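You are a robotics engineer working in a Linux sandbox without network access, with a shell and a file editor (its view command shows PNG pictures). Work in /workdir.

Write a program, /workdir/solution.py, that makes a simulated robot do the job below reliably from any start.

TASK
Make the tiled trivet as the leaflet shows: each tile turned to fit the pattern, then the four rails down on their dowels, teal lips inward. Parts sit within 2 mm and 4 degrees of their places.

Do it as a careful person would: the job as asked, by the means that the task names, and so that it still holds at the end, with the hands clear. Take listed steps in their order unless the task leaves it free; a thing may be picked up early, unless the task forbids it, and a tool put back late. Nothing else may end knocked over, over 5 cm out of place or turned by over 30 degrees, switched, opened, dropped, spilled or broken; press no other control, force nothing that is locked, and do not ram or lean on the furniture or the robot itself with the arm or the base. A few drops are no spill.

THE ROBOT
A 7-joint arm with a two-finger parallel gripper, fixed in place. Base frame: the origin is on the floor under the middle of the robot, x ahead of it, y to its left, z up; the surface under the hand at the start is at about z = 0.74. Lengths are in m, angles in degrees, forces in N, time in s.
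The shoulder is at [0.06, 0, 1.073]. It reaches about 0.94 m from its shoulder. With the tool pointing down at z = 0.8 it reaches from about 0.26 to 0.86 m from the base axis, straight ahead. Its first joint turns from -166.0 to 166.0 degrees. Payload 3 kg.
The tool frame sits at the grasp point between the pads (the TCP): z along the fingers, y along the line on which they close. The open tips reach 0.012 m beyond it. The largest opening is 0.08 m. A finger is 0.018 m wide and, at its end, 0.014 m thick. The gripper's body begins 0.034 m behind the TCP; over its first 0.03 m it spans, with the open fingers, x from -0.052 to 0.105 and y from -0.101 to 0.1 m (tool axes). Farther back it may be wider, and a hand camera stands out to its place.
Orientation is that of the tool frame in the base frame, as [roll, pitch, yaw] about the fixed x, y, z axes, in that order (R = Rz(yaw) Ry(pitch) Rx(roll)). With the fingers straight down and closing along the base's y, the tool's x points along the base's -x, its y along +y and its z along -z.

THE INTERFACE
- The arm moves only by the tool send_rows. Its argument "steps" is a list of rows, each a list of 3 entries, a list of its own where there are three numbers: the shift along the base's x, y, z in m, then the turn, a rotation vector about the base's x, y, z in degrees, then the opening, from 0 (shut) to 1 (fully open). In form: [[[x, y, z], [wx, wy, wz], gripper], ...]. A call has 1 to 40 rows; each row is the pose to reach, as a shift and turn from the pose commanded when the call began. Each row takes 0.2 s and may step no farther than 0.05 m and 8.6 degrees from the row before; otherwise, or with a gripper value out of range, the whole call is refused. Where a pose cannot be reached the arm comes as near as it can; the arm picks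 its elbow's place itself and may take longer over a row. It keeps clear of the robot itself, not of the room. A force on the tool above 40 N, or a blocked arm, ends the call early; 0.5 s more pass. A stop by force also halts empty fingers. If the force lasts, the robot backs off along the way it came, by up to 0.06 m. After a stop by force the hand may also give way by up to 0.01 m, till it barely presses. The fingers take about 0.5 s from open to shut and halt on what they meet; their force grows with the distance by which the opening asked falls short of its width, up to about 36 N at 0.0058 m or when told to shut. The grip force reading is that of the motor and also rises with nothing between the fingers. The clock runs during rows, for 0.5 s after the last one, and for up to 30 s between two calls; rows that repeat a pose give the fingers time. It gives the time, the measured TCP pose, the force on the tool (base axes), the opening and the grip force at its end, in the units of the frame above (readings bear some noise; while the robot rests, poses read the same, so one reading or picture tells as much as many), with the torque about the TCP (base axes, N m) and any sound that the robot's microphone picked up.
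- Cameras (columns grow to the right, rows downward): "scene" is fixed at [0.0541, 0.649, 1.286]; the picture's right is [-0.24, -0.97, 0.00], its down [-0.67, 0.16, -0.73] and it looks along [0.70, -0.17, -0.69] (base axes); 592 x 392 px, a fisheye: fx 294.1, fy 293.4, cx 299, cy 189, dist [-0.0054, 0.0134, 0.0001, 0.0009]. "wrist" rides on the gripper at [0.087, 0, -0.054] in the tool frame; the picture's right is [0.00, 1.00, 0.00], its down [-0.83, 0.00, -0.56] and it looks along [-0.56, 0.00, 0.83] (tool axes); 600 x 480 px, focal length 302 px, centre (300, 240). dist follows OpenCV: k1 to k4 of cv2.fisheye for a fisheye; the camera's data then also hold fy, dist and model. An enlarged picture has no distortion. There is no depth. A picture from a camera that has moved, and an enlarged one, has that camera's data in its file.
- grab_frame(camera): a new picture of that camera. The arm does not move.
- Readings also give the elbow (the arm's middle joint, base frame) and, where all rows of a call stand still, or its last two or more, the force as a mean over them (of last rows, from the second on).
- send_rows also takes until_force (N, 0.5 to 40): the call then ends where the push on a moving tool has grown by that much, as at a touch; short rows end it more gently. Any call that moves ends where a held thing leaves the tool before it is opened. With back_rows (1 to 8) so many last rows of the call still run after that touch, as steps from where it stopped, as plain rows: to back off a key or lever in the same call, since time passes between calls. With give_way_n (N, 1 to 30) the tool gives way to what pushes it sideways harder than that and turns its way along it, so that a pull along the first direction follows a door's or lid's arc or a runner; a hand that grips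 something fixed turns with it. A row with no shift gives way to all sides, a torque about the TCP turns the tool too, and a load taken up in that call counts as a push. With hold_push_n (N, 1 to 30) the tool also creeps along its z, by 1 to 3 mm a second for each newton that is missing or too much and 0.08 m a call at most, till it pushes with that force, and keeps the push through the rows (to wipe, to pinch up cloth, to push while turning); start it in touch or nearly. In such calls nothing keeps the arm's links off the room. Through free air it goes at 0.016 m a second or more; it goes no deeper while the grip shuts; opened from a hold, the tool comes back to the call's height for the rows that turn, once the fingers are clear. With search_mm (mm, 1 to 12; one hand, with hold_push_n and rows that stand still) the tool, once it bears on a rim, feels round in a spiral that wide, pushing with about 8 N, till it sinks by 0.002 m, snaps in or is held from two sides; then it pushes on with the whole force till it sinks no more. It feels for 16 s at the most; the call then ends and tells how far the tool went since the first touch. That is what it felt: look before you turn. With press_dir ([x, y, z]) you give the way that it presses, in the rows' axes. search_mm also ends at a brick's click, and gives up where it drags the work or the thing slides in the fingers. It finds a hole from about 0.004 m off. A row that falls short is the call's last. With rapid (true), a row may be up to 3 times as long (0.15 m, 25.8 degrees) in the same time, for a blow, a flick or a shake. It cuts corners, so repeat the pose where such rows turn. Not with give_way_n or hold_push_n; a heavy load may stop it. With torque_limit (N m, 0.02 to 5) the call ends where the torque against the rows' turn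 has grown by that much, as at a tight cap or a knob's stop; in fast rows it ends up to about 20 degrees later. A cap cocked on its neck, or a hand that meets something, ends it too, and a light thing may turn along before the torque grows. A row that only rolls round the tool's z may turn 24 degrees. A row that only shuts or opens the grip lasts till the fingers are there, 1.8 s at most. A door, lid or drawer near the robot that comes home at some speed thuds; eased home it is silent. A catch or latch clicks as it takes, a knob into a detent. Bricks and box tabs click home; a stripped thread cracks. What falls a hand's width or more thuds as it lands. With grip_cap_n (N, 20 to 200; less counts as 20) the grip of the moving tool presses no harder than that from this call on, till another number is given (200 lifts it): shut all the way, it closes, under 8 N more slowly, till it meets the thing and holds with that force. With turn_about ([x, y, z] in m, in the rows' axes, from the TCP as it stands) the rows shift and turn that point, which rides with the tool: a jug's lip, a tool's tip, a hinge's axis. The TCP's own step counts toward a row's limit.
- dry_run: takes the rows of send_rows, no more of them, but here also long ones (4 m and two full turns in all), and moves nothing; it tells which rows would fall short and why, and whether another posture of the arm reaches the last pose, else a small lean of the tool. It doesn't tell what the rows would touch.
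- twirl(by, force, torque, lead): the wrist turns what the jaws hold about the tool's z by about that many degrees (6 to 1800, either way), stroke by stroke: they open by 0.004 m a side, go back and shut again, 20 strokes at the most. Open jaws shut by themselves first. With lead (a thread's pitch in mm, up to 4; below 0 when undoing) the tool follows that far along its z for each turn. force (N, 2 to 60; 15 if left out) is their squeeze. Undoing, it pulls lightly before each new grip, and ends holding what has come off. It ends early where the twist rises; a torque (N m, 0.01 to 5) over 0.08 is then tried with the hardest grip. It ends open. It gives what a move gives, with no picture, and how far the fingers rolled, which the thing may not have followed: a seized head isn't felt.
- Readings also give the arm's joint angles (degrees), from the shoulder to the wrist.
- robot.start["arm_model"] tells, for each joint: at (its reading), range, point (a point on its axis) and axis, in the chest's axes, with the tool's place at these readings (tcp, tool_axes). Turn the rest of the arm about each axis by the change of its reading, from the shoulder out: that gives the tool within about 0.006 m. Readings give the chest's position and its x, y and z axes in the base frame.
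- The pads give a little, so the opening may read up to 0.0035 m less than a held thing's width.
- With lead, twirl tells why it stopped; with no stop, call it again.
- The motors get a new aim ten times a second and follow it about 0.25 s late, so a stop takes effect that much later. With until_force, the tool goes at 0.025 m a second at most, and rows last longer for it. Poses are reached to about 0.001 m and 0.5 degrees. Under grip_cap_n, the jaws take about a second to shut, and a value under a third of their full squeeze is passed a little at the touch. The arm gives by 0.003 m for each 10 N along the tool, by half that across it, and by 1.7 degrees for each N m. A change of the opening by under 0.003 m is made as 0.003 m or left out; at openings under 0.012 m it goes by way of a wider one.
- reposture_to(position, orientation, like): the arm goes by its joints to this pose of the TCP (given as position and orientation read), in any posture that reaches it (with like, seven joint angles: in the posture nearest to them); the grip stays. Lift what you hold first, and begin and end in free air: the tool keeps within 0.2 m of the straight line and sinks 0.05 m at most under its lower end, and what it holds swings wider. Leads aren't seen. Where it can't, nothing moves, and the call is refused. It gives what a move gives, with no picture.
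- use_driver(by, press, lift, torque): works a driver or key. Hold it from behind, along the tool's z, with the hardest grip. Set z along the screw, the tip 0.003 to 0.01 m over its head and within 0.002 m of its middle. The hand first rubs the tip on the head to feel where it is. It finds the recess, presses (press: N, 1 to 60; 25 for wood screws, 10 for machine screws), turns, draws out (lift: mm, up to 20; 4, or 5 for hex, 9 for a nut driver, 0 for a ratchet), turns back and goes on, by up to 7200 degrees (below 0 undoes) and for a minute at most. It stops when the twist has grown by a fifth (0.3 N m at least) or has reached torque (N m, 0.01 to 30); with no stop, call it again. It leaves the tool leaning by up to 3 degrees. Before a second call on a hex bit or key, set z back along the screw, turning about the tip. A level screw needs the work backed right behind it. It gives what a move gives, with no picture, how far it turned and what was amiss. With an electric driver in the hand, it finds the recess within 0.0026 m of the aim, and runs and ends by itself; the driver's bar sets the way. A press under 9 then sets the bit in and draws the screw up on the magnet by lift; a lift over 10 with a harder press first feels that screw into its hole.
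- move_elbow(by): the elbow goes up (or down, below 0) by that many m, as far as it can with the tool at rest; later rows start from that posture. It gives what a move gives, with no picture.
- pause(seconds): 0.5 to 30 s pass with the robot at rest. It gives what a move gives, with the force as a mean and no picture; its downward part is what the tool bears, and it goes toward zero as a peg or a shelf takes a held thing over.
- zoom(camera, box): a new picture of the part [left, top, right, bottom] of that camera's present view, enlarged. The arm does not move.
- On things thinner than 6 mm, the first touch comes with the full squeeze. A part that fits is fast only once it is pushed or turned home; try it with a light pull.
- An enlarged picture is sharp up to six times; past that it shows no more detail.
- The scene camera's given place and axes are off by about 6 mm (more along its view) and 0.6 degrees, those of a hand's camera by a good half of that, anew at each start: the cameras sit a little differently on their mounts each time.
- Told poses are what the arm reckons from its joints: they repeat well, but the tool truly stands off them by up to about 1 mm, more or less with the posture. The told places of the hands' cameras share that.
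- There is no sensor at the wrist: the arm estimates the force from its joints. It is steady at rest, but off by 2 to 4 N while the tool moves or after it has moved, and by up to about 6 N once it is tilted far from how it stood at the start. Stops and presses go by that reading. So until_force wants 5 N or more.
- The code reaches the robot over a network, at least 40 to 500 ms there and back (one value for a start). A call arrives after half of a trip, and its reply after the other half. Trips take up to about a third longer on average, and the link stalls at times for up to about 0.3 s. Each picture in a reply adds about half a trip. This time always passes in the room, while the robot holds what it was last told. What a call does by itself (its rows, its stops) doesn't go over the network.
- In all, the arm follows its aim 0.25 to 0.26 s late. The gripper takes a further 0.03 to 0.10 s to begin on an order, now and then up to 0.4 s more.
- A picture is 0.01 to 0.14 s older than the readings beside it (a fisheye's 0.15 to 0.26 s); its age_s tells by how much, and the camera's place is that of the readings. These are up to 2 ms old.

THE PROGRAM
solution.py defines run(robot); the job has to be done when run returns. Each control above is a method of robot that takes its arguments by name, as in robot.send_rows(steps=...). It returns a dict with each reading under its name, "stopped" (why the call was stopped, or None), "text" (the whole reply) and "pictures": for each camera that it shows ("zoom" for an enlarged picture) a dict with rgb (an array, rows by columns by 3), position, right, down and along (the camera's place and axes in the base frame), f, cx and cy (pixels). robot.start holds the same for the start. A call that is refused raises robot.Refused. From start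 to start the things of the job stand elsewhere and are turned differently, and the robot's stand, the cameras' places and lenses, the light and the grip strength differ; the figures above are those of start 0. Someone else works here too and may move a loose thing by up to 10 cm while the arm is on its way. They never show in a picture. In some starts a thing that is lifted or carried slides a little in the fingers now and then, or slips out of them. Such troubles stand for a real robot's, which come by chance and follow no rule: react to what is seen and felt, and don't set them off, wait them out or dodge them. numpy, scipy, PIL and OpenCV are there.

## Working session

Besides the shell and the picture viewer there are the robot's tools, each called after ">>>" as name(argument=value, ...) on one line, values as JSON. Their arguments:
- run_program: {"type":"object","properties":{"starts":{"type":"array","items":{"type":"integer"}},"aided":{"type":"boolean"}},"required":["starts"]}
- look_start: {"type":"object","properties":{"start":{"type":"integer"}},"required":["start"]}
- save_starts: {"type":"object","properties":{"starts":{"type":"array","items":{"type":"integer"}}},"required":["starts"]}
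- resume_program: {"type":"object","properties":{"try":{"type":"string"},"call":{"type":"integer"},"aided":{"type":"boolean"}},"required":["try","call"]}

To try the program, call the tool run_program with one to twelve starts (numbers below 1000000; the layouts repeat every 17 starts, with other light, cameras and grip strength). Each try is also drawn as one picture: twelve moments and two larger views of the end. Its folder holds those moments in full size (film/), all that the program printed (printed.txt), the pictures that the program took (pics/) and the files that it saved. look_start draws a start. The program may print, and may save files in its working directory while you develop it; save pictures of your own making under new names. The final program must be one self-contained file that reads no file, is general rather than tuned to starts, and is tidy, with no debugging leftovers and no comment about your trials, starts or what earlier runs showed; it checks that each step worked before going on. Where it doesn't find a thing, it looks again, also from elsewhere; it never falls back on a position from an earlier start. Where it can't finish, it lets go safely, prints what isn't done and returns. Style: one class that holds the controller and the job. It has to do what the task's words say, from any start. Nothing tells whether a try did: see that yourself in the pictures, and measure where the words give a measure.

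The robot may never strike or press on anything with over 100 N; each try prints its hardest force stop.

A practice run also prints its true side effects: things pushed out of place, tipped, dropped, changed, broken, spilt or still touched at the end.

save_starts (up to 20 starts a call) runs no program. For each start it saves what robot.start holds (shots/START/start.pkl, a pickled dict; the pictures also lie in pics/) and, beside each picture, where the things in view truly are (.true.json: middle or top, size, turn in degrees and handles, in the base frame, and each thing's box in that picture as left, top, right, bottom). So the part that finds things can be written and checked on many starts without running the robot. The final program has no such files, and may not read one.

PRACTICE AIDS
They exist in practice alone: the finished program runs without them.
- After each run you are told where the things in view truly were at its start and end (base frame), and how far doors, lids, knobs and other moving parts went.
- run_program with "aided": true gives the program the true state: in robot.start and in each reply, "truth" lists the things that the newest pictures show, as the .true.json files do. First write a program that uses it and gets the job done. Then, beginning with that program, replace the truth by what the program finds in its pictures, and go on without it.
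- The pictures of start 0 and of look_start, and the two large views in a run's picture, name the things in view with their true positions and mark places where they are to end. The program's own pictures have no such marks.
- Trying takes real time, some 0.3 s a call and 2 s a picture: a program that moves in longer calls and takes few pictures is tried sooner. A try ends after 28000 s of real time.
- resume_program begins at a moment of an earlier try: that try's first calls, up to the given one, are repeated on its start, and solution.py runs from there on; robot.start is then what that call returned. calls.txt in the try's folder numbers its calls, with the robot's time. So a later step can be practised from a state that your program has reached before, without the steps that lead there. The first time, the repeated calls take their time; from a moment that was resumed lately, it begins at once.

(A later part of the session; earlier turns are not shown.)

```bash
cd /workdir; cat dev/05_job.py
```

```text
class TrivetMaker:
    """Drives the robot through the job. A step that doesn't work raises RuntimeError and is planned afresh."""

    def __init__(self, robot):
        self.robot = robot
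        self.arm = read_arm(robot.start)
        self.note(robot.start)
        self.camera_to_tool = np.linalg.inv(told_camera(robot.start["pictures"]["wrist"])) @ self.tool
        self.opening = FULL_OPENING
        self.mount = np.zeros(6)
        self.table = TABLE_HEIGHT
        self.board = None
        self.stand = None
        self.wide_views = []
        self.mats = []
        self.loose = []
        self.vacated = []
        self.failed_grasps = []
        self.held = None
        self.seats = [SimpleNamespace(kind=kind, place=place, taken=None) for kind, place in leaflet_steps()]

    # ------------------------------------------------------------ the job

    def make(self):
        try:
            self.survey()
            self.calibrate_camera()
            self.find_parts()
            for kinds in (TILES, RAILS):
                self.complete([seat for seat in self.seats if seat.kind in kinds])
            print("The trivet is made.")
        except (RuntimeError, self.robot.Refused) as trouble:
            print(f"Stopped: {trouble}. Not in place:",
                  ", ".join(seat.kind for seat in self.seats if seat.taken is None) or "nothing known")
        self.finish()

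    def complete(self, seats):
        for _ in range(3):
            for seat in seats:
                self.fill(seat)
            if self.review():
                return
        raise RuntimeError("parts keep leaving their places")

    def fill(self, seat):
        setbacks = 0
        for _ in range(20):
            if seat.taken is not None or setbacks >= 10:
                break
            try:
                self.work_on(seat)
            except (RuntimeError, self.robot.Refused) as trouble:
                print(f"{seat.kind}: {trouble}")
                setbacks += 1
                self.recover()
        if seat.taken is None:
            raise RuntimeError(f"a {seat.kind} could not be put in its place")

    def work_on(self, seat):
        """Takes the next step toward filling a seat."""
        if self.held is None:
            stray = next((part for part in self.loose if self.nearly_in(seat, part)), None)
            if stray and (self.sits_well(seat, stray.T) or not self.plan_grasp(stray, seat)):
                self.loose = without(self.loose, [stray])
                self.opening = FULL_OPENING / 2
                self.go(raised(self.fingertip_pose(stray.T[:3, 3]), HOVER))
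                self.check_seat(seat)
                return
            self.take(self.choose(seat), seat)
        if self.held.kind == seat.kind and not self.lying_in(seat) and self.plan_release(self.held.grip, seat):
            self.put(seat)
        else:
            self.set_aside()

    def recover(self):
        """Gets the hand free of the table and looks for whatever has gone astray."""
        try:
            if self.held is not None and not self.gripping():
                self.held = None
                self.set_fingers(FULL_OPENING)
            self.rise()
            if self.held is None:
                self.search(self.tool[:3, 3])
        except (RuntimeError, self.robot.Refused) as trouble:
            print(f"While recovering: {trouble}")

    def finish(self):
        """Lets go of what is held and takes the hand away."""
        if self.held is not None and self.gripping():
            try:
                self.set_aside()
            except (RuntimeError, self.robot.Refused):
                self.feel_down(raised(self.tool, -self.headroom(self.tool) - BOARD_THICK - CARRY_HEIGHT))
                self.release()
        self.held = None
        self.follow(glide(self.tool, self.lifted(self.tool, 0.1)))
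        self.set_fingers(FULL_OPENING)

    # ------------------------------------------------------------ moving

    def note(self, reading, expected=None):
        self.reading = reading
        T = pose(reading["position"])
        T[:3, :3] = Rotation.from_euler("xyz", reading["orientation"], degrees=True).as_matrix()
        self.note_pose(T, expected)

    def note_pose(self, T, expected):
        """The arm scatters a little about its aim, from which the next rows count; so small misses count by half."""
        self.tool = self.aim = T
        if expected is not None and near(T, expected, 1.2 * MM, 0.8):
            self.aim = moved_to(turned(turn_between(T, expected) / 2) @ T, (T + expected)[:3, 3] / 2)

    def follow(self, poses, **options):
        """Sends the tool through the poses; False if it was stopped or fell short."""
        while poses:
            turns = np.array([turn_between(self.aim, T) for T in poses[:39]])
            count = int(np.cumprod(np.linalg.norm(turns, axis=1) < 165).sum())
            rows = [[(T[:3, 3] - self.aim[:3, 3]).tolist(), turn.tolist(), self.opening / FULL_OPENING]
                    for T, turn in zip(poses[:count], turns)]
            self.note(self.robot.send_rows(steps=rows + rows[-1:], **options), poses[count - 1])
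            if self.reading["stopped"] or not near(self.tool, poses[count - 1], 0.008, 1.0 + 2.0 * (count == len(poses))):
                return False
            poses = poses[count:]
        return True

    def require(self, arrived):
        if self.held is not None and not self.gripping():
            raise RuntimeError(f"the {self.held.kind} slipped out of the fingers")
        if not arrived:
            raise RuntimeError(f"the arm didn't get through ({self.reading['stopped'] or 'it fell short'})")

    def go(self, goal, planned=None):
        """Takes the tool to a goal, from where the arm can move straight on into the planned posture."""
        planned = planned or self.best_posture(goal)
        if planned is None:
            raise RuntimeError("a place is out of reach")
        now = self.posture()
        wanted = np.clip(min(self.room(now), self.room(planned)) - 3 * MM, 0.0, 0.02)
        for way in self.ways_to(goal):
            postures = postures_along(self.arm, now, way + glide(goal, planned.tool))
            if (postures and self.strain(postures[-1]) < self.strain(planned) + 1
                    and all(self.room(posture) > wanted for posture in postures)):
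                if self.follow(way) or self.reading["stopped"]:
                    return self.require(not self.reading["stopped"])
                break
        return self.go_by_joints(goal, planned, wanted)

    def go_by_joints(self, goal, planned, wanted):
        """Lifts the hand, turns the joints to the planned posture above the goal, and comes down to it."""
        for extra in (0.03, 0.08, 0.16, 0.3):
            self.rise(extra)
            above = self.lifted(goal, extra)
            ascent = postures_along(self.arm, planned, glide(planned.tool, above))
            if not ascent:
                continue
            start, end = self.posture().joints, ascent[-1].joints
            sweep = [posture_at(self.arm, joints) for joints in np.linspace(start, end, 41)]
            if all(self.room(posture) > wanted and self.headroom(posture.tool) > 0 for posture in sweep):
                for joints in np.linspace(start, end, int(np.abs(end - start).max() / 80) + 2)[1:-1]:
                    self.reposture(posture_at(self.arm, joints).tool, joints)
                self.reposture(above, end)
                return self.require(near(above, goal, MM, 1) or self.follow(glide(self.tool, goal, 0.02)))
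        raise RuntimeError("there is no free way to go")

    def reposture(self, T, like):
        angles = Rotation.from_matrix(T[:3, :3]).as_euler("xyz", degrees=True)
        self.note(self.robot.reposture_to(position=T[:3, 3].tolist(), orientation=angles.tolist(), like=like.tolist()))
        self.require(not self.reading["stopped"])

    def rise(self, extra=0.0):
        T = self.lifted(self.tool, extra)
        if T[2, 3] > self.tool[2, 3] + MM:
            self.require(self.follow(glide(self.tool, T, 0.02)) or not self.reading["stopped"])

    def settle(self, goal, within=0.4 * MM):
        """A short straight move, repeated until the arm reads the goal."""
        for _ in range(3):
            if near(self.aim, goal, within, 0.3):
                return
            self.require(self.follow(glide(self.tool, goal, 0.015)))

    def feel_down(self, goal, force=TOUCH_FORCE):
        """Moves slowly toward the goal until the tool meets something; gives the way that was left."""
        self.follow(glide(self.tool, goal, 2 * MM), until_force=force)
        return self.tool[2, 3] - goal[2, 3]

    def set_fingers(self, opening):
        self.opening = min(opening, FULL_OPENING)
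        self.note(self.robot.send_rows(steps=[[[0, 0, 0], [0, 0, 0], self.opening / FULL_OPENING]]), self.aim)

    def gripping(self):
        return self.reading["grip_width"] > 6 * MM

    def release(self):
        self.set_fingers(self.reading["grip_width"] + 2 * FINGER_ROOM)
        self.held = None

    def posture(self):
        return posture_at(self.arm, np.array(self.reading["joint angles"]))

    def azimuth(self, position):
        return bearing(position - self.arm.shoulder)

    def spin_to(self, goal):
        """The turn about the vertical that takes the tool to the goal within the range of the last joint."""
        middle = self.arm.limits[6].mean()
        last_joint = middle + wrap(self.azimuth(goal[:3, 3]) - yaw_of(goal) - middle)
        rough = self.azimuth(goal[:3, 3]) - self.azimuth(self.tool[:3, 3]) - last_joint + self.reading["joint angles"][6]
        return rough + wrap(yaw_of(goal) - yaw_of(self.tool) - rough)

    def hand_points(self):
        """The hand and what it holds, in the tool's frame."""
        points = [body_points(), *finger_points(round(self.reading["grip_width"], 3))]
        if self.held is not None:
            points.append(carry(np.linalg.inv(self.held.grip), part_points(self.held.kind)))
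        return np.vstack(points)

    def headroom(self, T):
        """How much higher the hand and its load are than they must be to pass over everything on the table."""
        return carry(T, self.hand_points())[:, 2].min() - self.table - BOARD_THICK - CARRY_HEIGHT

    def lifted(self, T, extra=0.0):
        return raised(T, max(0.0, extra - self.headroom(T)))

    def arm_room(self, posture):
        return clearance(link_balls(self.arm, posture), self.leaflet_blocks()) - LINK_RADIUS

    def room(self, posture):
        """How far the arm, the hand and its load keep from the leaflet."""
        return min(self.arm_room(posture), clearance(carry(posture.tool, self.hand_points()), self.leaflet_blocks()))

    def ways_to(self, goal):
        """Ways to the goal, the plainest first: up, across with the turn made on the way or at one end, down."""
        spin = self.spin_to(goal)
        hubs = [None] if self.board is None else [None, self.board[:3, 3]]
        for extra, hub, early in product((0.0, 0.05), hubs, (None, True, False)):
            start, end = self.lifted(self.tool, extra), self.lifted(goal, extra)
            if hub is not None:
                position = np.array([hub[0], hub[1], max(start[2, 3], end[2, 3])])
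            else:
                position = {None: (start + end)[:3, 3] / 2, True: start[:3, 3], False: end[:3, 3]}[early]
            if early is None:
                turning = glide(start, end, np.inf, spin)
                halfway = moved_to(turning[(len(turning) - 1) // 2], position)
                done = spin * ((len(turning) - 1) // 2 + 1) / len(turning)
            else:
                halfway, done = moved_to(end if early else start, position), spin * early
            across = glide(start, halfway, spin=done) + glide(halfway, end, spin=spin - done)
            way = glide(self.tool, start, 0.02) + [self.lifted(T) for T in across] + glide(end, goal, 0.02)
            yield [T for before, T in zip([self.tool] + way, way) if not near(before, T, 0.05 * MM, 0.01)] or [goal]

    # ------------------------------------------------------------ what stands where

    def leaflet_blocks(self):
        if self.stand is None:
            return []
        return [block(sheet_of(self.stand), (-0.05, -SHEET_WIDTH / 2, 0), (0, SHEET_WIDTH / 2, SHEET_LENGTH)),
                block(self.stand, (-STAND_DEPTH, -SHEET_WIDTH / 2, 0), (0, SHEET_WIDTH / 2, 0.008))]

    def seated(self):
        return [SimpleNamespace(kind=seat.kind, T=self.board @ seat.taken, doubt=0.0)
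                for seat in self.seats if seat.taken is not None]

    def blocks(self, around, apart=None):
        """The solid things within a hand's span of a pose."""
        dowels = [seat.place @ pose((side * RAILS[seat.kind].hole, 0, -RAIL_THICK))
                  for seat in self.seats if seat.kind in RAILS for side in (-1, 1)]
        berth = DOWEL_RADIUS + MM
        things = [block(self.board @ T, (-berth, -berth, 0), (berth, berth, DOWEL_HEIGHT + 3 * MM)) for T in dowels]
        things += [block(part.T, *part_box(part.kind)) for part in self.loose + self.seated() if part is not apart]
        things += [block(self.board, (*-BOARD_HALF, -BOARD_THICK), (*BOARD_HALF, 0)),
                   block(self.board, (-2 * PITCH, -1.5 * PITCH, 0), (2 * PITCH, 1.5 * PITCH, RIB_HEIGHT)),
                   block(pose(self.table * UP), (-2, -2, -1), (2, 2, 0))]
        return [body for body in things if clearance(around[None, :3, 3], [body]) < 0.16] + self.leaflet_blocks()

    def lying_in(self, seat):
        """The loose parts that are in the way of a seat."""
        low, high = part_box(seat.kind)
        shaft = [block(self.board @ seat.place, low + MM, high + [-MM, -MM, 0.05])]
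        return [part for part in self.loose if clearance(carry(part.T, part_points(part.kind)), shaft) < 0]

    def missing(self):
        """The kinds of which fewer lie about than are still needed."""
        have = [part.kind for part in self.loose + [self.held] if part is not None]
        need = [seat.kind for seat in self.seats if seat.taken is None]
        return {kind for kind in need if have.count(kind) < need.count(kind)}

    # ------------------------------------------------------------ looking

    def look(self):
        view = make_view(self.robot.grab_frame(camera="wrist")["pictures"]["wrist"], self.mount)
        self.note_pose(view.told @ self.camera_to_tool, self.aim)
        for points in finger_points(round(self.reading["grip_width"], 3)):
            hide(view, carry(self.tool, points))
        return self.past_leaflet(view)

    def past_leaflet(self, view):
        return view if self.stand is None else behind(view, [carry(self.stand, face) for face in stand_faces()])

    def glances(self):
        """A view from where the hand is, then views with the hand turned, for glaze can mirror a lamp."""
        yield self.look()
        here = self.lifted(self.tool, 0.01)
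        for yaw, tilt in ((35, 0), (-35, 0), (0, 20), (0, -15)):
< truncated lines 305-533 >
...ere to let go of a part over its seat, the hand leaning a little if the seat is far; None if nowhere."""
        target = self.board @ seat.place
        blocks, best = self.blocks(target, part), None
        fingers = np.vstack(finger_points(width_of(seat.kind) + 2 * FINGER_ROOM))
        foot = pose(part_box(seat.kind)[0][2] * UP, 90 * round(yaw_of(grip) / 90))
        for lean in (0, 2, -2, 4, -4, 6, -6):
            if best and best.cost <= abs(lean) / 2 + 1:
                break
            T = target @ foot @ turned((lean, 0, 0)) @ np.linalg.inv(foot) @ grip
            close = [body for body in blocks if clearance(carry(T, fingers), [body]) < 2 * MM]
            drop = next((drop for drop in np.arange(LEAST_DROP, GREATEST_DROP + 0.1 * MM, 0.5 * MM)
                         if clearance(carry(raised(T, drop), fingers), close) > 0.7 * MM), None)
            if drop is None or clearance(carry(raised(T, drop), body_points()), blocks) < 4 * MM:
                continue
            posture = self.best_posture(raised(T, drop))
            cost = self.strain(posture) + abs(lean) / 2 + (drop / (4 * MM)) ** 2
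            if cost < (best.cost if best else np.inf):
                best = SimpleNamespace(cost=cost, T=raised(T, drop), drop=drop, posture=posture)
        return best

    def best_grasp(self, parts, seat):
        best, releases = None, {}
        for part in sorted(parts, key=lambda part: gap(part.T, self.board)):
            best = self.plan_grasp(part, seat, best.cost if best else np.inf, releases) or best
            if best and self.lies_on_board(best.part):
                break
        return best

    def lies_on_board(self, part):
        return (np.abs(carry(np.linalg.inv(self.board), part.T[:3, 3])[:2]) < BOARD_HALF + 0.015).all()

    def choose(self, seat):
        """The grasp to make next: of what lies in the seat, of a part for it, or of what hems that part in."""
        def wanted():
            return self.lying_in(seat) or [part for part in self.loose if part.kind == seat.kind]

        if not wanted():
            raise RuntimeError("none is to be seen")
        plan = self.best_grasp(wanted(), seat)
        if plan is None:
            place = wanted()[0].T[:3, 3]
            for view in self.views_of(place, 0.2, 2):
                self.take_stock(view, place, 0.15)
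            neighbours = [part for part in self.loose if any(0 < gap(part.T, other.T) < 0.1 for other in wanted())]
            plan = self.best_grasp(wanted(), seat) or self.best_grasp(neighbours, seat)
        if plan is None:
            raise RuntimeError("none can be gripped")
        return plan

    # ------------------------------------------------------------ handling

    def find_again(self, part):
        """Measures a loose part from close by; False, and it is forgotten, if it isn't there."""
        for view in islice(self.glances(), 3):
            if any(other is part for other in self.take_stock(view, part.T[:3, 3], 0.1, part.T[2, 3])):
                return True
        self.loose = without(self.loose, [part])
        return False

    def take(self, plan, seat):
        """Looks at a part once more from just above it, and picks it up."""
        part = plan.part
        for attempt in range(4):
            self.opening = plan.opening
            self.go(raised(plan.T, HOVER), plan.posture)
            if attempt:
                self.take_stock(self.look(), part.T[:3, 3], 0.1, part.T[2, 3])
            elif not self.find_again(part):
                raise RuntimeError(f"a {part.kind} is no longer where it was")
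            plan = self.plan_grasp(part, seat)
            if plan is None:
                raise RuntimeError(f"a {part.kind} lies too awkwardly to be gripped")
            if near(self.tool, raised(plan.T, HOVER), 0.03, 12):
                break
        else:
            raise RuntimeError(f"a {part.kind} doesn't lie still")
        above = pose(part.T[:3, 2] * 0.012) @ plan.T
        self.require(self.follow(glide(self.tool, raised(above, 0.008), 0.02) + [above]))
        self.settle(above, 1.2 * MM)
        self.failed_grasps.append(plan.T)
        if self.feel_down(plan.T) > 1.5 * MM:
            raise RuntimeError(f"a finger met something beside a {part.kind}")
        self.settle(plan.T, 0.8 * MM)
        self.set_fingers(0.0)
        if abs(self.reading["grip_width"] + MM - width_of(part.kind)) > 2.5 * MM:
            self.set_fingers(plan.opening + 2 * FINGER_ROOM)
            raise RuntimeError(f"the fingers didn't close squarely on a {part.kind}")
        self.failed_grasps.pop()
        self.held = SimpleNamespace(kind=part.kind, grip=np.linalg.inv(part.T) @ self.tool)
        self.loose = without(self.loose, [part])
        if part.kind in TILES and slope_of(part.T) == 0 and self.lies_high(part):
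            self.vacated.append(np.append(part.T[:2, 3], self.table + MAT_THICK))

    def measure_grip(self, view):
        """Finds how the held part sits in the fingers; False if the view doesn't show it."""
        part = fit_part(view, self.held.kind, self.tool @ np.linalg.inv(self.held.grip))
        if part is not None:
            self.held.grip = np.linalg.inv(part.T) @ self.tool
        return part is not None

    def past_load(self, view):
        return behind(view, [carry(self.tool @ np.linalg.inv(self.held.grip), part_points(self.held.kind) * 1.04)])

    def put(self, seat):
        """Lines the held part up over its seat by sight, lowers it and lets go."""
        lip = self.board[:3, :3] @ seat.place[:3, 1]
        clear = RAIL_THICK + 2 * MM if seat.kind in RAILS else DOWEL_HEIGHT + MM
        plan = self.plan_release(self.held.grip, seat)
        self.go(self.lifted(plan.T), plan.posture)
        for attempt in range(5):
            gripped = placed = False
            for view in self.glances():
                gripped = self.measure_grip(view) or gripped
                view = self.past_load(view)
                placed = self.measure_board(view) or placed
                if gripped and placed:
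                    break
            if not gripped or not (placed or self.find_board()):
                raise RuntimeError("the part in the fingers or the board can't be made out")
            if attempt == 0:
                self.take_stock(view, carry(self.board, seat.place[:3, 3]), 0.1, self.board[2, 3] + TILE_THICK)
            plan = self.plan_release(self.held.grip, seat)
            if plan is None or self.lying_in(seat):
                return
            over = raised(plan.T, clear - plan.drop)
            if near(self.tool, over, 1.5 * MM, 1.0):
                break
            if not near(self.tool, over, 0.02, 5):
                self.go(self.lifted(over), plan.posture)
            self.settle(over, 0.6 * MM)
        else:
            raise RuntimeError("the part doesn't come into line")
        if seat.kind in RAILS:
            aside = pose(-0.6 * MM * lip)  # past the ends of the other rails, until the dowels guide it
            self.settle(aside @ over)
            self.feel_down(aside @ raised(plan.T, max(DOWEL_HEIGHT - 2 * MM - plan.drop, 0)))
        else:
            self.settle(raised(plan.T, max(RIB_HEIGHT + 2 * MM - plan.drop, 0)))
        left = self.feel_down(plan.T) if self.tool[2, 3] > plan.T[2, 3] + 0.5 * MM else 0.0
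        self.require(True)
        if left + plan.drop > (DOWEL_HEIGHT - 4 * MM if seat.kind in RAILS else GREATEST_DROP + MM):
            raise RuntimeError("the part met something on the way down")
        self.release()
        self.require(self.follow(glide(self.tool, raised(plan.T, HOVER), 0.02)))
        if seat.kind in RAILS:
            self.press(seat)
        self.check_seat(seat)

    def fingertip_pose(self, point):
        """The handiest pose in which the shut fingers touch a point from above."""
        options = []
        for yaw, tilt in product((yaw_of(self.tool), self.azimuth(point), self.azimuth(point) + 180), (0, 10, -10, 20)):
            T = hand(np.zeros(3), yaw, tilt)
            T = moved_to(T, point - carry(T, (-np.sign(tilt) * FINGER_HALF, 0, TIP)))
            options.append((self.strain(posture_for(self.arm, T)) + abs(tilt) / 10 + abs(self.spin_to(T)) / 90, T))
        cost, T = min(options, key=lambda option: option[0])
        if np.isinf(cost):
            raise RuntimeError("a part is out of the fingertips' reach")
        return T

    def touch(self, T, force):
        """Comes down with shut fingers on what should lie at the fingertips of pose T."""
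        self.opening = 0.0
        self.go(raised(T, 0.012), self.best_posture(T))
        self.feel_down(raised(T, -7 * MM), force)

    def back_off(self):
        self.require(self.follow(glide(self.tool, raised(self.tool, HOVER), 0.02)))
        self.set_fingers(FULL_OPENING / 2)

    def press(self, seat):
        """Pushes a rail home."""
        self.touch(self.fingertip_pose(carry(self.board, seat.place[:3, 3])), PRESS_FORCE)
        self.back_off()

    def nudge(self, part, seat):
        """Slides a tile that rests on a rib or a neighbour into its pocket, under the fingertips."""
        target = self.board @ seat.place
        end = self.fingertip_pose(target[:3, 3])
        self.touch(part.T @ np.linalg.inv(target) @ end, TOUCH_FORCE)
        beyond = pose(unit((target - part.T)[:3, 3] * [1, 1, 0]) * MM)
        self.follow(glide(self.tool, beyond @ end, MM), hold_push_n=TOUCH_FORCE)
        self.back_off()

    def sits_well(self, seat, T):
        off = np.linalg.inv(self.board @ seat.place) @ T
        return max(np.linalg.norm(off[:2, 3]), abs(off[2, 3])) < 1.8 * MM and max(slope_of(off), abs(yaw_of(off))) < 2.2

    def nearly_in(self, seat, part):
        return part.kind == seat.kind and near(part.T, self.board @ seat.place, 0.012, 20)

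    def look_at_seat(self, seat):
        """The part that lies in or on a seat and the view that shows it."""
        for view in self.glances():
            if self.measure_board(behind(view, [carry(self.board @ seat.place, part_points(seat.kind) * 1.1)])):
                part = fit_part(view, seat.kind, self.board @ seat.place)
                if part is not None:
                    return part, view
        raise RuntimeError("it is not to be seen in its place")

    def check_seat(self, seat):
        """Takes a seat for filled if its part is seen to sit well, after a nudge or two if need be."""
        part, view = self.look_at_seat(seat)
        for _ in range(3):
            if self.sits_well(seat, part.T) or seat.kind in RAILS or not self.nearly_in(seat, part):
                break
            self.nudge(part, seat)
            part, view = self.look_at_seat(seat)
        if not self.sits_well(seat, part.T):
            self.loose.append(part)
            raise RuntimeError("it didn't settle into its place")
        flat = fit(view, edges(seat.kind), self.board @ seat.place, (3 * MM, 3 * MM, 0.1 * MM), (0.01, 0.01, 3),
                   (2.5, 1, 0.7))
        seat.taken = np.linalg.inv(self.board) @ flat.T
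        print(f"{seat.kind}: in place")

    def review(self):
        """Looks over the seated parts once more; False if any has left its seat."""
        doubtful = [seat for seat in self.seats if seat.taken is not None]
        self.opening = 0.0
        for view in self.views_of(self.board[:3, 3], 0.24, 4, (30, 15)):
            if self.measure_board(view) or self.find_board():
                parts = [fit_part(view, seat.kind, self.board @ seat.taken) for seat in doubtful]
                doubtful = [seat for seat, part in zip(doubtful, parts)
                            if part is None or not near(part.T, self.board @ seat.place, 4 * MM, 5)]
            if not doubtful:
                return True
        for seat in doubtful:
            seat.taken = None
        self.search(self.board[:3, 3])
        return False

    def is_bare_table(self, points):
        """Whether the wide views show nothing but the table's wood at these points."""
        def tints(view, places):
            columns, rows = project(view, places[in_sight(view, places)]).astype(int).T
            return view.rgb[rows, columns] / (view.rgb[rows, columns].sum(1, keepdims=True) + 1)

        ring = carry(self.board, [(*polar(0.19, angle), -BOARD_THICK) for angle in range(0, 360, 5)])
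        wood = np.median(np.vstack([tints(view, ring) for view in self.wide_views]), axis=0)
        seen = [tints(view, points) for view in self.wide_views]
        return any(len(found) == len(points) and np.abs(found - wood).max() < 0.04 for found in seen)

    def free_spot(self):
        """The tool pose that lays the held part flat where it is easy to grip."""
        kind, grip = self.held.kind, self.held.grip
        yaw = yaw_of(self.tool @ np.linalg.inv(grip))
        spots = [np.array([*(self.arm.shoulder[:2] + polar(radius, azimuth)), self.table])
                 for radius in np.arange(0.4, 0.75, 0.035) for azimuth in range(-90, 120, 4)]
        options = []
        for spot, turn in product(spots + (self.vacated if kind in TILES else []), (0, 90, -90, 180)):
            T = pose(spot - part_box(kind)[0][2] * UP, yaw + turn)
            options.append((gap(T, self.tool) / 0.15 + abs(self.spin_to(T @ grip)) / 60, T, spot[2] > self.table + MM))
        low, high = part_box(kind)
        apron = lattice((*low[:2] - 0.025, low[2]), (*high[:2] + 0.025, low[2]), 0.02)
        for _, T, on_mat in sorted(options, key=lambda option: option[0]):
            if np.linalg.norm(T[:2, 3] - self.arm.shoulder[:2]) > 0.75 or not self.comfortable(T @ grip):
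                continue
            blocks = self.blocks(T)
            if (clearance(carry(raised(T, 3 * MM), apron), blocks + ([] if on_mat else self.mats)) > MM
                    and clearance(carry(T, apron), self.leaflet_blocks()) > 0.05
                    and clearance(carry(T @ grip, body_points()), blocks) > 4 * MM
                    and (on_mat or self.is_bare_table(carry(T, apron)))):
                return T @ grip
        raise RuntimeError(f"there is no room to lay a {kind} down")

    def set_aside(self):
        """Lays the held part down in the open, to be gripped anew."""
        for _ in range(3):
            T = self.free_spot()
            if near(self.tool, self.lifted(T), 0.01, 10):
                break
            self.go(self.lifted(T))
            view = self.look()
            self.measure_grip(view)
            self.take_stock(self.past_load(view), T[:3, 3], 0.1)
        self.require(self.follow(glide(self.tool, raised(T, 0.014), 0.02)))
        self.feel_down(raised(T, 0.5 * MM))
        self.require(True)
        part = SimpleNamespace(kind=self.held.kind, T=self.tool @ np.linalg.inv(self.held.grip), doubt=2 * MM)
        self.release()
        self.loose.append(part)
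        self.require(self.follow(glide(self.tool, raised(T, HOVER), 0.02)))


def run(robot):
    TrivetMaker(robot).make()
```

```bash
cd /workdir; sed -n 296,540p dev/05_job.py
```

```text
    def past_leaflet(self, view):
        return view if self.stand is None else behind(view, [carry(self.stand, face) for face in stand_faces()])

    def glances(self):
        """A view from where the hand is, then views with the hand turned, for glaze can mirror a lamp."""
        yield self.look()
        here = self.lifted(self.tool, 0.01)
        for yaw, tilt in ((35, 0), (-35, 0), (0, 20), (0, -15)):
            T = moved_to(pose(yaw=yaw) @ here @ turned((0, tilt, 0)), here[:3, 3])
            if self.comfortable(T):
                self.go(self.lifted(T))
                yield self.look()

    def comfortable(self, T):
        posture = posture_for(self.arm, T)
        return posture is not None and posture.spare > 10 and posture.stretch < 0.708 and self.room(posture) > 0.02

    def views_of(self, target, distance, count, tilts=(15, 0, 30, -15)):
        """Views of a point from up to so many sides."""
        options = [viewpoint(target, distance, self.azimuth(target) + yaw, tilt)
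                   for yaw in range(-90, 181, 45) for tilt in tilts]
        options = [T for T in options if self.comfortable(T)
                   and clearance(np.linspace(target, carry(T, CAMERA_PLACE), 12)[2:], self.leaflet_blocks()) > 0]
        for _ in range(count):
            if not options:
                return
            T = min(options, key=lambda T: abs(self.spin_to(T)) + abs(slope_of(T) - tilts[0]))
            self.go(T)
            yield self.look()
            options = [other for other in options if abs(wrap(yaw_of(other) - yaw_of(T))) > 60]

    def wide_view(self, azimuth, radius=0.40):
        self.go(hand((*(self.arm.shoulder[:2] + polar(radius, azimuth)), self.table + 0.51), azimuth, 12))
        return self.look()

    def survey(self):
        """Finds the board and the leaflet from high up."""
        self.require(self.follow(glide(self.tool, raised(self.tool, self.table + 0.51 - self.tool[2, 3]))))
        side = 1 if self.azimuth(self.tool[:3, 3]) > 0 else -1
        boards = []
        for azimuths, radius in (((45, 0, -45), 0.4), ((-90, -22, 22, 90), 0.5)):
            views = [self.wide_view(side * azimuth, radius) for azimuth in azimuths]
            self.wide_views += views
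            boards += filter(None, (find_bare_board(view, self.table + BOARD_THICK) for view in views))
            if boards:
                self.board = max(boards, key=lambda seen: seen.support * seen.share).T
                self.stand = find_stand(self.wide_views, self.table, self.board[:3, 3])
                if self.stand is not None:
                    return
        if not boards:
            raise RuntimeError("the board is nowhere to be seen")

    def calibrate_camera(self):
        """Learns how the camera sits from views of the board, and its height over the fingertips from a touch."""
        self.opening = 0.0
        for _ in range(3):
            if not self.find_board():
                continue
            views = [*self.views_of(self.board[:3, 3], 0.24, 4, (0,)), *self.views_of(self.board[:3, 3], 0.16, 2, (0,))]
            mount, board, misfit = calibrate(views, self.board)
            if len(views) >= 4 and misfit < 0.8:
                break
        else:
            raise RuntimeError("the board could not be measured")
        self.mount, self.board = mount, board
        self.table = board[2, 3] - BOARD_THICK
        for x in (-0.5, 0.5, -1.5):
            touch = hand(carry(board, (x * PITCH, 0, TIP)), yaw_of(self.tool))
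            self.go(raised(touch, 0.02))
            error = self.feel_down(raised(touch, -0.016)) - 0.016
            self.follow(glide(self.tool, raised(touch, 0.03)))
            if abs(error) < 0.014:
                self.mount[:3] += views[0].told[:3, :3].T @ UP * error
                self.board = raised(board, error)
                self.table += error
                return
        raise RuntimeError("the board is not where the camera shows it")

    def find_parts(self):
        for view in self.wide_views:
            view.camera = view.told @ twist(self.mount)
        if self.stand is not None:
            again = find_stand(self.wide_views, self.table, self.board[:3, 3])
            self.stand = self.stand if again is None else again
        for view in self.wide_views:
            self.take_stock(self.past_leaflet(view), self.board[:3, 3], 0.7)
        for kinds in (RAILS, TILES):
            places = [part.T[:3, 3] for part in self.loose if part.kind in kinds]
            if places:
                middle = (np.min(places, axis=0) + np.max(places, axis=0)) / 2
                for view in self.views_of(middle, 0.3, 1):
                    self.take_stock(view, middle, 0.3)
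        self.search(self.tool[:3, 3])
        self.outline_mats()

    def outline_mats(self):
        """The mats show too faintly to be fitted; they are taken to reach a little past the parts that lie on them."""
        for kinds in (TILES, RAILS):
            points = [carry(part.T, part_points(part.kind)) for part in self.loose if part.kind in kinds
                      and slope_of(part.T) == 0 and self.lies_high(part)]
            if points:
                middle, size, yaw = cv2.minAreaRect(np.vstack(points)[:, :2].astype(np.float32))
                half = np.array(size) / 2 + 0.012
                self.mats.append(block(pose((*middle, self.table), yaw), (*-half, 0), (*half, MAT_THICK)))

    def lies_high(self, part):
        return abs(part.T[2, 3] + part_box(part.kind)[0][2] - self.table - MAT_THICK) < 4 * MM

    def search(self, around):
        """Looks for missing parts: near a place first, then all over the table."""
        if not self.missing():
            return
        self.opening = 0.0
        around = np.array([around[0], around[1], self.table + 0.02])
        wide = (self.wide_view(self.azimuth(self.board[:3, 3]) + turn, 0.5) for turn in (-40, 0, 40))
        for views, reach in ((self.views_of(around, 0.3, 2), 0.3), (self.views_of(self.board[:3, 3], 0.3, 2), 0.3),
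                             (wide, 0.7)):
            for view in views:
                self.measure_board(view)
                self.take_stock(view, None, reach)
                if not self.missing():
                    return

    def take_stock(self, view, around, reach, height=None):
        """Brings the list of loose parts up to date from a view, and gives those that the view shows."""
        height = self.table + 0.022 if height is None else height
        sightings = [fit_part(view, part.kind, part.T) for part in self.loose
                     if np.linalg.norm(part.T[:3, 3] - view.camera[:3, 3]) < 2.5 * reach]
        sightings += find_tiles(view, height, around, reach) + find_rails(view, height, around, max(reach, 0.2))
        shown = []
        for part in sorted(filter(None, sightings), key=lambda part: part.doubt / part.score ** 3):
            if any(same_part(part, other) for other in shown + self.seated()):
                continue
            if slope_of(part.T) < 1.5 + part.doubt / (0.8 * MM):
                part.T = pose(part.T[:3, 3], yaw_of(part.T))
            twins = [other for other in without(self.loose, shown) if same_part(part, other)]
            known = next((twin for twin in twins if twin.kind == part.kind), part)
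            if part.doubt < 2 * known.doubt or not near(part.T, known.T, 2 * MM + 2 * part.doubt, 4 + part.doubt / MM):
                vars(known).update(vars(part))
            self.loose = without(self.loose, twins) + [known]
            shown.append(known)
        return shown

    def board_models(self, view, board):
        """The edges of the board that the seated parts leave in sight; then these with the seated parts' edges."""
        filled = [seat for seat in self.seats if seat.taken is not None]
        cover = behind(view, [carry(board @ seat.taken, part_points(seat.kind) * 1.03) for seat in filled])
        bare = edges("board")[in_sight(cover, carry(board, edges("board")[:, :3]))]
        yield bare
        if filled:
            yield np.vstack([bare] + [moved_edges(edges(seat.kind)[::4], seat.taken) for seat in filled])

    def fit_board(self, view, start):
        """The board's pose if it lies about at start, else None."""
        for windows in ((2.5, 1.5, 1, 0.7), (8, 5, 3, 2, 1, 0.7)):
            for model in self.board_models(view, start):
                seen = fit(view, model, start, (0.02, 0.02, 0.7 * MM), (0.01, 0.01, 5), windows)
                if seen.score > 0.62 and seen.support > 0.4 and seen.share * len(model) > 50 and seen.doubt < 0.7 * MM:
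                    return pose(seen.T[:3, 3], yaw_of(seen.T))
        return None

    def measure_board(self, view):
        board = self.fit_board(view, self.board)
        self.board = self.board if board is None else board
        return board is not None

    def find_board(self):
        """Looks for the board around its last place."""
        for distance in (0.28, 0.42):
            for view in self.views_of(self.board[:3, 3], distance, 2):
                filled = [seat for seat in self.seats if seat.taken is not None]
                if filled:
                    tiles = find_tiles(view, self.board[2, 3] + TILE_THICK, self.board[:3, 3], 0.25)
                    guesses = [tile.T @ np.linalg.inv(seat.taken) for tile in tiles for seat in filled
                               if tile.kind == seat.kind and abs(tile.T[2, 3] - self.board[2, 3] - TILE_THICK) < 5 * MM]
                    guesses = [pose((*T[:2, 3], self.board[2, 3]), yaw_of(T)) for T in guesses]
                    guesses = sorted(guesses, key=lambda T: abs(wrap(yaw_of(T) - yaw_of(self.board))))
                    board = next((T for T in (self.fit_board(view, T) for T in guesses) if T is not None), None)
                else:
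                    seen = find_bare_board(view, self.board[2, 3])
                    board = None if seen is None else seen.T
                if board is not None:
                    self.board = board
                    return True
        return False

    # ------------------------------------------------------------ planning

    def strain(self, posture):
        """How hard a posture is on the arm: for being near the leaflet, the end of its reach or a joint's limit."""
        if posture is None or posture.spare < 8 or abs(posture.swivel) > 65:
            return np.inf
        room = self.arm_room(posture)
        if room < 3 * MM:
            return np.inf
        return (8 * shortfall(room, 0.03) + 4 * shortfall(LONGEST_STRETCH - posture.stretch, 0.012)
                + 3 * shortfall(posture.spare, 20) + (posture.swivel / 35) ** 2)

    def best_posture(self, T):
        """The posture that holds the tool at T with least strain, or None."""
        best = posture_for(self.arm, T)
        if best is not None and self.strain(best) > 1:
            best = min((posture_for(self.arm, T, swing) for swing in range(-90, 91, 5)), key=self.strain)
        return best if np.isfinite(self.strain(best)) else None

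    def plan_grasp(self, part, seat, limit=np.inf, releases=None):
        """The best grasp of a part, for a seat if it can go there straight away; None if none costs under limit."""
        releases = {} if releases is None else releases
        blocks, best = self.blocks(part.T, part), None
        opening = width_of(part.kind) + 2 * FINGER_ROOM
        fingers = np.vstack(finger_points(opening))
        for way, (cost, grip) in enumerate(grips(part.kind)):
            if cost >= limit:
                break
            T = part.T @ grip
            cost += abs(self.spin_to(T)) / 200
            cost += sum(5 for other in self.failed_grasps if near(other, T, 0.012, 15) or near(other, T @ turned((0, 0, 180)), 0.012, 15))
            if cost >= limit or posture_for(self.arm, T) is None:
                continue
            finger_room, body_room = clearance(carry(T, fingers), blocks), clearance(carry(T, body_points()), blocks)
            if finger_room < 0.8 * MM or body_room < 3 * MM:
                continue
            cost += 3 * shortfall(finger_room, 2.5 * MM) + 3 * shortfall(body_room, 0.015)
            cost += 6 * (clearance(carry(T, fingers), self.mats) < 0.5 * MM)
            posture = self.best_posture(T) if cost < limit else None
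            cost += self.strain(posture)
            if cost < limit and part.kind == seat.kind:
                if way not in releases:
                    releases[way] = self.plan_release(grip, seat, part)
                cost += releases[way].cost if releases[way] else 10
            if cost < limit:
                limit = cost
                best = SimpleNamespace(cost=cost, part=part, grip=grip, T=T, opening=opening, posture=posture)
        return best

    def plan_release(self, grip, seat, part=None):
        """Where to let go of a part over its seat, the hand leaning a little if the seat is far; None if nowhere."""
        target = self.board @ seat.place
        blocks, best = self.blocks(target, part), None
        fingers = np.vstack(finger_points(width_of(seat.kind) + 2 * FINGER_ROOM))
        foot = pose(part_box(seat.kind)[0][2] * UP, 90 * round(yaw_of(grip) / 90))
        for lean in (0, 2, -2, 4, -4, 6, -6):
            if best and best.cost <= abs(lean) / 2 + 1:
                break
```

```bash
cd /workdir; cat dev/lib.py dev/debug.py dev/inject.py dev/build.py tmp/ed.py tmp/check.py tmp/brief.sh; ls runs | tail -30
```

```text
import glob,pickle,json,time,sys
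exec(''.join(open(f).read() for f in sorted(glob.glob('/workdir/dev/0[1-5]_*.py'))))
np.set_printoptions(suppress=True,linewidth=200)
def loadpic(f):
    p=json.load(open(f[:-4]+'.json')); p['rgb']=cv2.imread(f)[:,:,::-1].copy(); return p
def desc(T): 
    e=Rotation.from_matrix(T[:3,:3]).as_euler('xyz',degrees=True)
    return '(%.1f %.1f %.1f) rp %.1f %.1f yaw %.2f'%(*(T[:3,3]*1e3),*e)
def draw(view,items,sc=1):
    im=view.rgb[:,:,::-1].clip(0,255).astype(np.uint8).copy();im[view.hidden>0]//=2
    im=cv2.resize(im,None,fx=sc,fy=sc,interpolation=cv2.INTER_CUBIC)
    for k,T in items:
        f=find_edges(view,edges(k) if isinstance(k,str) else k,T,.7*MM)
        for u,g in zip(project(view,carry(T,f.model[:,:3])),f.good): cv2.circle(im,tuple(np.round(((u+.5)*sc-.5)).astype(int)),0 if sc<2 else 1,(0,255,0) if g else (0,0,255),-1)
    return im
def toolof(st):
    T=pose(st['position']);T[:3,:3]=Rotation.from_euler('xyz',st['orientation'],degrees=True).as_matrix();return T
def fing(v,p):
    st=p['state'];T=toolof(st)
    for f in finger_points(round(st['grip_width'],3)): hide(v,carry(T,f))
    return v
def states(run):
    S=pickle.load(open('/workdir/runs/%s/states.pkl'%run,'rb'))
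    return {s['n']:s for s in S}
def maker(run,n):
    s=states(run)[n];m=TrivetMaker.__new__(TrivetMaker);vars(m).update(pickle.loads(s['state']));m.reading=s['reading'];m.wide_views=[];m.aim=m.tool
    p=loadpic(picof(run,n))
    class R:
        def grab_frame(s,camera): return dict(pictures=dict(wrist=p))
    m.robot=R();return m,m.look()
def picof(run,n):
    ns=list(states(run));fs=sorted(glob.glob('/workdir/runs/%s/pics/*_wrist.png'%run),key=lambda f:int(f.split('/')[-1].split('_')[0]))
    return fs[len(fs)-len(ns)+ns.index(n)]
def show(run,ns,cols=2,sc=1):
    import subprocess
    subprocess.run(['python','/workdir/tmp/mm.py','/workdir/tmp/o.png',str(cols),str(sc)]+[picof(run,n) for n in ns])


# ---- development only
import time, pickle, traceback
np.set_printoptions(suppress=True, linewidth=200)
def desc(T):
    e=Rotation.from_matrix(T[:3,:3]).as_euler('xyz',degrees=True)
    return '(%.1f %.1f %.1f | %.1f %.1f %.2f)'%(*(T[:3,3]*1e3),*e)
def tdesc(T): return '(%.1f %.1f %.1f | y%.0f s%.0f)'%(*(T[:3,3]*1e3),yaw_of(T),slope_of(T))
LOG=open('log.txt','w');STATES=[]
def log(*a): print(*a,file=LOG,flush=True)
_print=print
def print(*a,**k):
    _print(*a,**k)
    if 'file' not in k: log('>>>',*a)
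class Spy:
    def __init__(s,r): s.r=r;s.start=r.start;s.Refused=r.Refused;s.n=0
    def __getattr__(s,name):
        def call(**k):
            s.n+=1
            try: rep=getattr(s.r,name)(**k)
            except s.r.Refused as e: log('   #%d REFUSED'%s.n,name,e);raise
            extra=''
            if 'time' not in rep: log('   #%d %s'%(s.n,name));return rep
            if name=='send_rows': extra='n%d d%s w%s g%.2f %s'%(len(k['steps']),np.round(np.array(k['steps'][-1][0])*1e3,1),np.round(k['steps'][-1][1],1),k['steps'][-1][2],{a:b for a,b in k.items() if a!='steps'} or '')
            snd=[l for l in rep['text'].split('\n') if 'sound' in l or 'hear' in l or 'click' in l or 'thud' in l]
            log('   #%d t%.0f %s %s -> %s q%s F%s w%.4f %s %s'%(s.n,rep['time'],name,extra,np.round(np.array(rep['position'])*1e3,1),np.round(rep['joint angles']).astype(int),rep['ft_force'],rep['grip_width'],(rep['stopped'] or '')[:110],snd or ''))
            return rep
        return call
def wrapm(name,after):
    f=getattr(TrivetMaker,name)
    def g(self,*a,**k):
        t=time.process_time();r=f(self,*a,**k);log(name,after(self,r,*a,**k),'cpu %.1f'%(time.process_time()-t));return r
    setattr(TrivetMaker,name,g)
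def parts(s): return '; '.join('%s%s d%.2f'%(p.kind[:2],desc(p.T),p.doubt*1e3) for p in s.loose)
wrapm('survey',lambda s,r:(desc(s.board),s.stand is not None and desc(s.stand)))
wrapm('calibrate_camera',lambda s,r:(np.round(s.mount[:3]*1e3,2),np.round(np.degrees(s.mount[3:]),2),desc(s.board)))
wrapm('find_parts',lambda s,r:(s.stand is not None and desc(s.stand),parts(s),[(desc(m.T),m.high) for m in s.mats]))
wrapm('take_stock',lambda s,r,*a:(len(s.loose),len(r)))
wrapm('choose',lambda s,r,seat:(r.part.kind,desc(r.part.T),'grip',tdesc(r.grip),'cost %.1f q %s'%(r.cost,np.round(r.posture.joints))))
wrapm('take',lambda s,r,plan,seat:(desc(plan.part.T),'grip',desc(s.held.grip)))
wrapm('measure_grip',lambda s,r,v:(r,desc(s.held.grip)))
wrapm('measure_board',lambda s,r,v:(r,desc(s.board)))
wrapm('sits_well',lambda s,r,seat,T:(r,desc(np.linalg.inv(s.board@seat.place)@T)))
wrapm('press',lambda s,r,*a:r)
wrapm('free_spot',lambda s,r:tdesc(r))
wrapm('review',lambda s,r:r)
wrapm('find_board',lambda s,r:(r,desc(s.board)))
_cal=calibrate
def calibrate(v,b):
    r=_cal(v,b);log('calibrate',np.round(r[0][:3]*1e3,2),np.round(np.degrees(r[0][3:]),2),desc(r[1]),r[2]);return r
_fit=fit
def fit(view,model,start,*a,**k):
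    r=_fit(view,model,start,*a,**k)
    if len(a)>1 and a[0][2]==.7*MM: log('   boardfit score %.2f support %.2f n %d doubt %.2f'%(r.score,r.support,r.share*len(model),r.doubt*1e3))
    return r
_rel=TrivetMaker.release
def release(s):
    if s.board is not None:
        P=np.linalg.inv(s.board)@s.tool@np.linalg.inv(s.held.grip);seat=min(s.seats,key=lambda q:gap(q.place,P));log('release at',desc(np.linalg.inv(seat.place)@P))
    _rel(s)
TrivetMaker.release=release
_look=TrivetMaker.look
def look(s):
    v=_look(s);STATES.append(dict(n=s.robot.n,state=pickle.dumps({k:x for k,x in vars(s).items() if k not in('robot','wide_views','reading')}),reading={k:x for k,x in s.reading.items() if k!='pictures'}));return v
TrivetMaker.look=look
_note=TrivetMaker.note
def note(s,reading,*a):
    _note(s,reading,*a)
    if getattr(s,'stand',None) is not None:
        p=s.posture();r=s.arm_room(p);h=clearance(carry(s.tool,s.hand_points()),s.leaflet_blocks())
        if min(r,h)<.025: log('   ROOM arm %.0f hand %.0f'%(r*1e3,h*1e3))
TrivetMaker.note=note
wrapm('go_by_joints',lambda s,r,g,p,w:(tdesc(g),np.round(p.joints),w))
wrapm('nudge',lambda s,r,*a:r)
def run(robot):
    m=TrivetMaker(Spy(robot))
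    try: m.make()
    except Exception: log(traceback.format_exc());raise
    else:
        try:
            m.opening=FULL_OPENING
            for v in m.views_of(m.board[:3,3],0.36,1): pass
        except Exception: log(traceback.format_exc())
    finally: pickle.dump(STATES,open('states.pkl','wb'));log('cpu total',time.process_time())

# ---- injected faults, development only
FAULTS={0:(2.5,0,0),1:(0,-2.5,0),2:(0,0,5),3:(2,2,0),4:(4,0,0),5:(0,6,0),6:'drop',7:(-2,0,3),8:(2.5,0,0),9:(0,2.5,0),10:(-2.5,-2.5,0),11:(-7,0,0),12:(3,0,0),13:(0,-3,0),14:(0,0,2),15:'drop'}
_put=TrivetMaker.put;_pr=TrivetMaker.plan_release;NOW=[None];_go=TrivetMaker.go
def put(s,seat):
    i=[q is seat for q in s.seats].index(True);f=FAULTS.pop(i,None);log('FAULT',i,f)
    if f=='drop':
        T=s.lifted(_pr(s,s.held.grip,seat).T);s.go(pose((.021,.017,0))@T);s.set_fingers(.08);s.set_fingers(0);s.require(True)
    NOW[0]=f
    try: _put(s,seat)
    finally: NOW[0]=None
def plan_release(s,grip,seat,part=None):
    p=_pr(s,grip,seat,part)
    if p and NOW[0]:
        G=s.board@seat.place;f=NOW[0];p.T=raised(G@pose((f[0]*MM,f[1]*MM,0),f[2])@np.linalg.inv(G)@p.T,max(0,(5.5*MM if seat.kind in TILES else 0)-p.drop));p.drop=max(p.drop,5.5*MM if seat.kind in TILES else 0)
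    return p
_fd=TrivetMaker.feel_down
def feel_down(s,goal,force=TOUCH_FORCE):
    r=_fd(s,goal,force)
    if NOW[0] and s.held is not None and r>2*MM: log('forced release',r);return -9*MM
    return r
TrivetMaker.put=put;TrivetMaker.plan_release=plan_release;TrivetMaker.feel_down=feel_down
import glob,sys
s=''.join(open(f).read() for f in sorted(glob.glob('/workdir/dev/0[1-5]_*.py')))
for f in sys.argv[1:]: s+=open(f).read()
open('/workdir/solution.py','w').write(s)
V='/workdir/dev/03_vision.py';J='/workdir/dev/05_job.py';H='/workdir/dev/01_head.py';M='/workdir/dev/02_models.py';P='/workdir/dev/04_plan.py';D='/workdir/dev/debug.py'
def sub(p,a,b,c=1):
    s=open(p).read();assert a in s,(p,a);assert c==0 or s.count(a)==1,('many',a);open(p,'w').write(s.replace(a,b))
def between(p,a,b,new):
    s=open(p).read();i=s.index(a);j=s.index(b,i+1);open(p,'w').write(s[:i]+new+s[j:])
# usage: python tmp/check.py RUNPREFIX : one line per try from the log
import sys,glob,re
for d in sorted(glob.glob('/workdir/runs/%s_start*'%sys.argv[1])):
    L=open(d+'/log.txt').read().split('\n')
    msgs=[l[4:] for l in L if l.startswith('>>>') and 'in place' not in l or 'Stopped' in l]
    rooms=[list(map(int,re.findall(r'-?\d+',l))) for l in L if 'ROOM' in l] or [[99,99]]
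    rel=[list(map(float,re.findall(r'-?[\d.]+',l))) for l in L if l.startswith('release at')]
    rel=[r for r in rel if abs(r[2])<12 and abs(r[0])<9 and abs(r[1])<9] or [[0]*6]
    print(d.split('/')[-1],'nudges',sum(l.startswith('nudge') for l in L),'joints',sum(l.startswith('go_by') for l in L),'aside',sum(l.startswith('free_spot') for l in L),'room',min(r[0] for r in rooms),min(r[1] for r in rooms),'maxoff %.1f'%max(max(abs(r[0]),abs(r[1])) for r in rel),'TB' if any('Traceback' in l for l in L) else '',list(dict.fromkeys(msgs)))
#!/bin/bash
# brief log: tmp/brief.sh run
grep -v "^   #\|take_stock\|^find_parts" runs/$1/log.txt | sed "s/ cpu [0-9.]*$//" | cut -c1-${2:-170}
006_start17
006_start18
006_start19
006_start21
006_start23
006_start26
007_start13
008_start18
009_start18
010_start13
011_start13
012_start13
013_start13
014_start13
015_start13
015_start2
016_start0
016_start1
016_start2
017_start35
017_start36
017_start38
017_start43
018_start30
019_start53
019_start55
019_start56
019_start60
019_start63
019_start65
```

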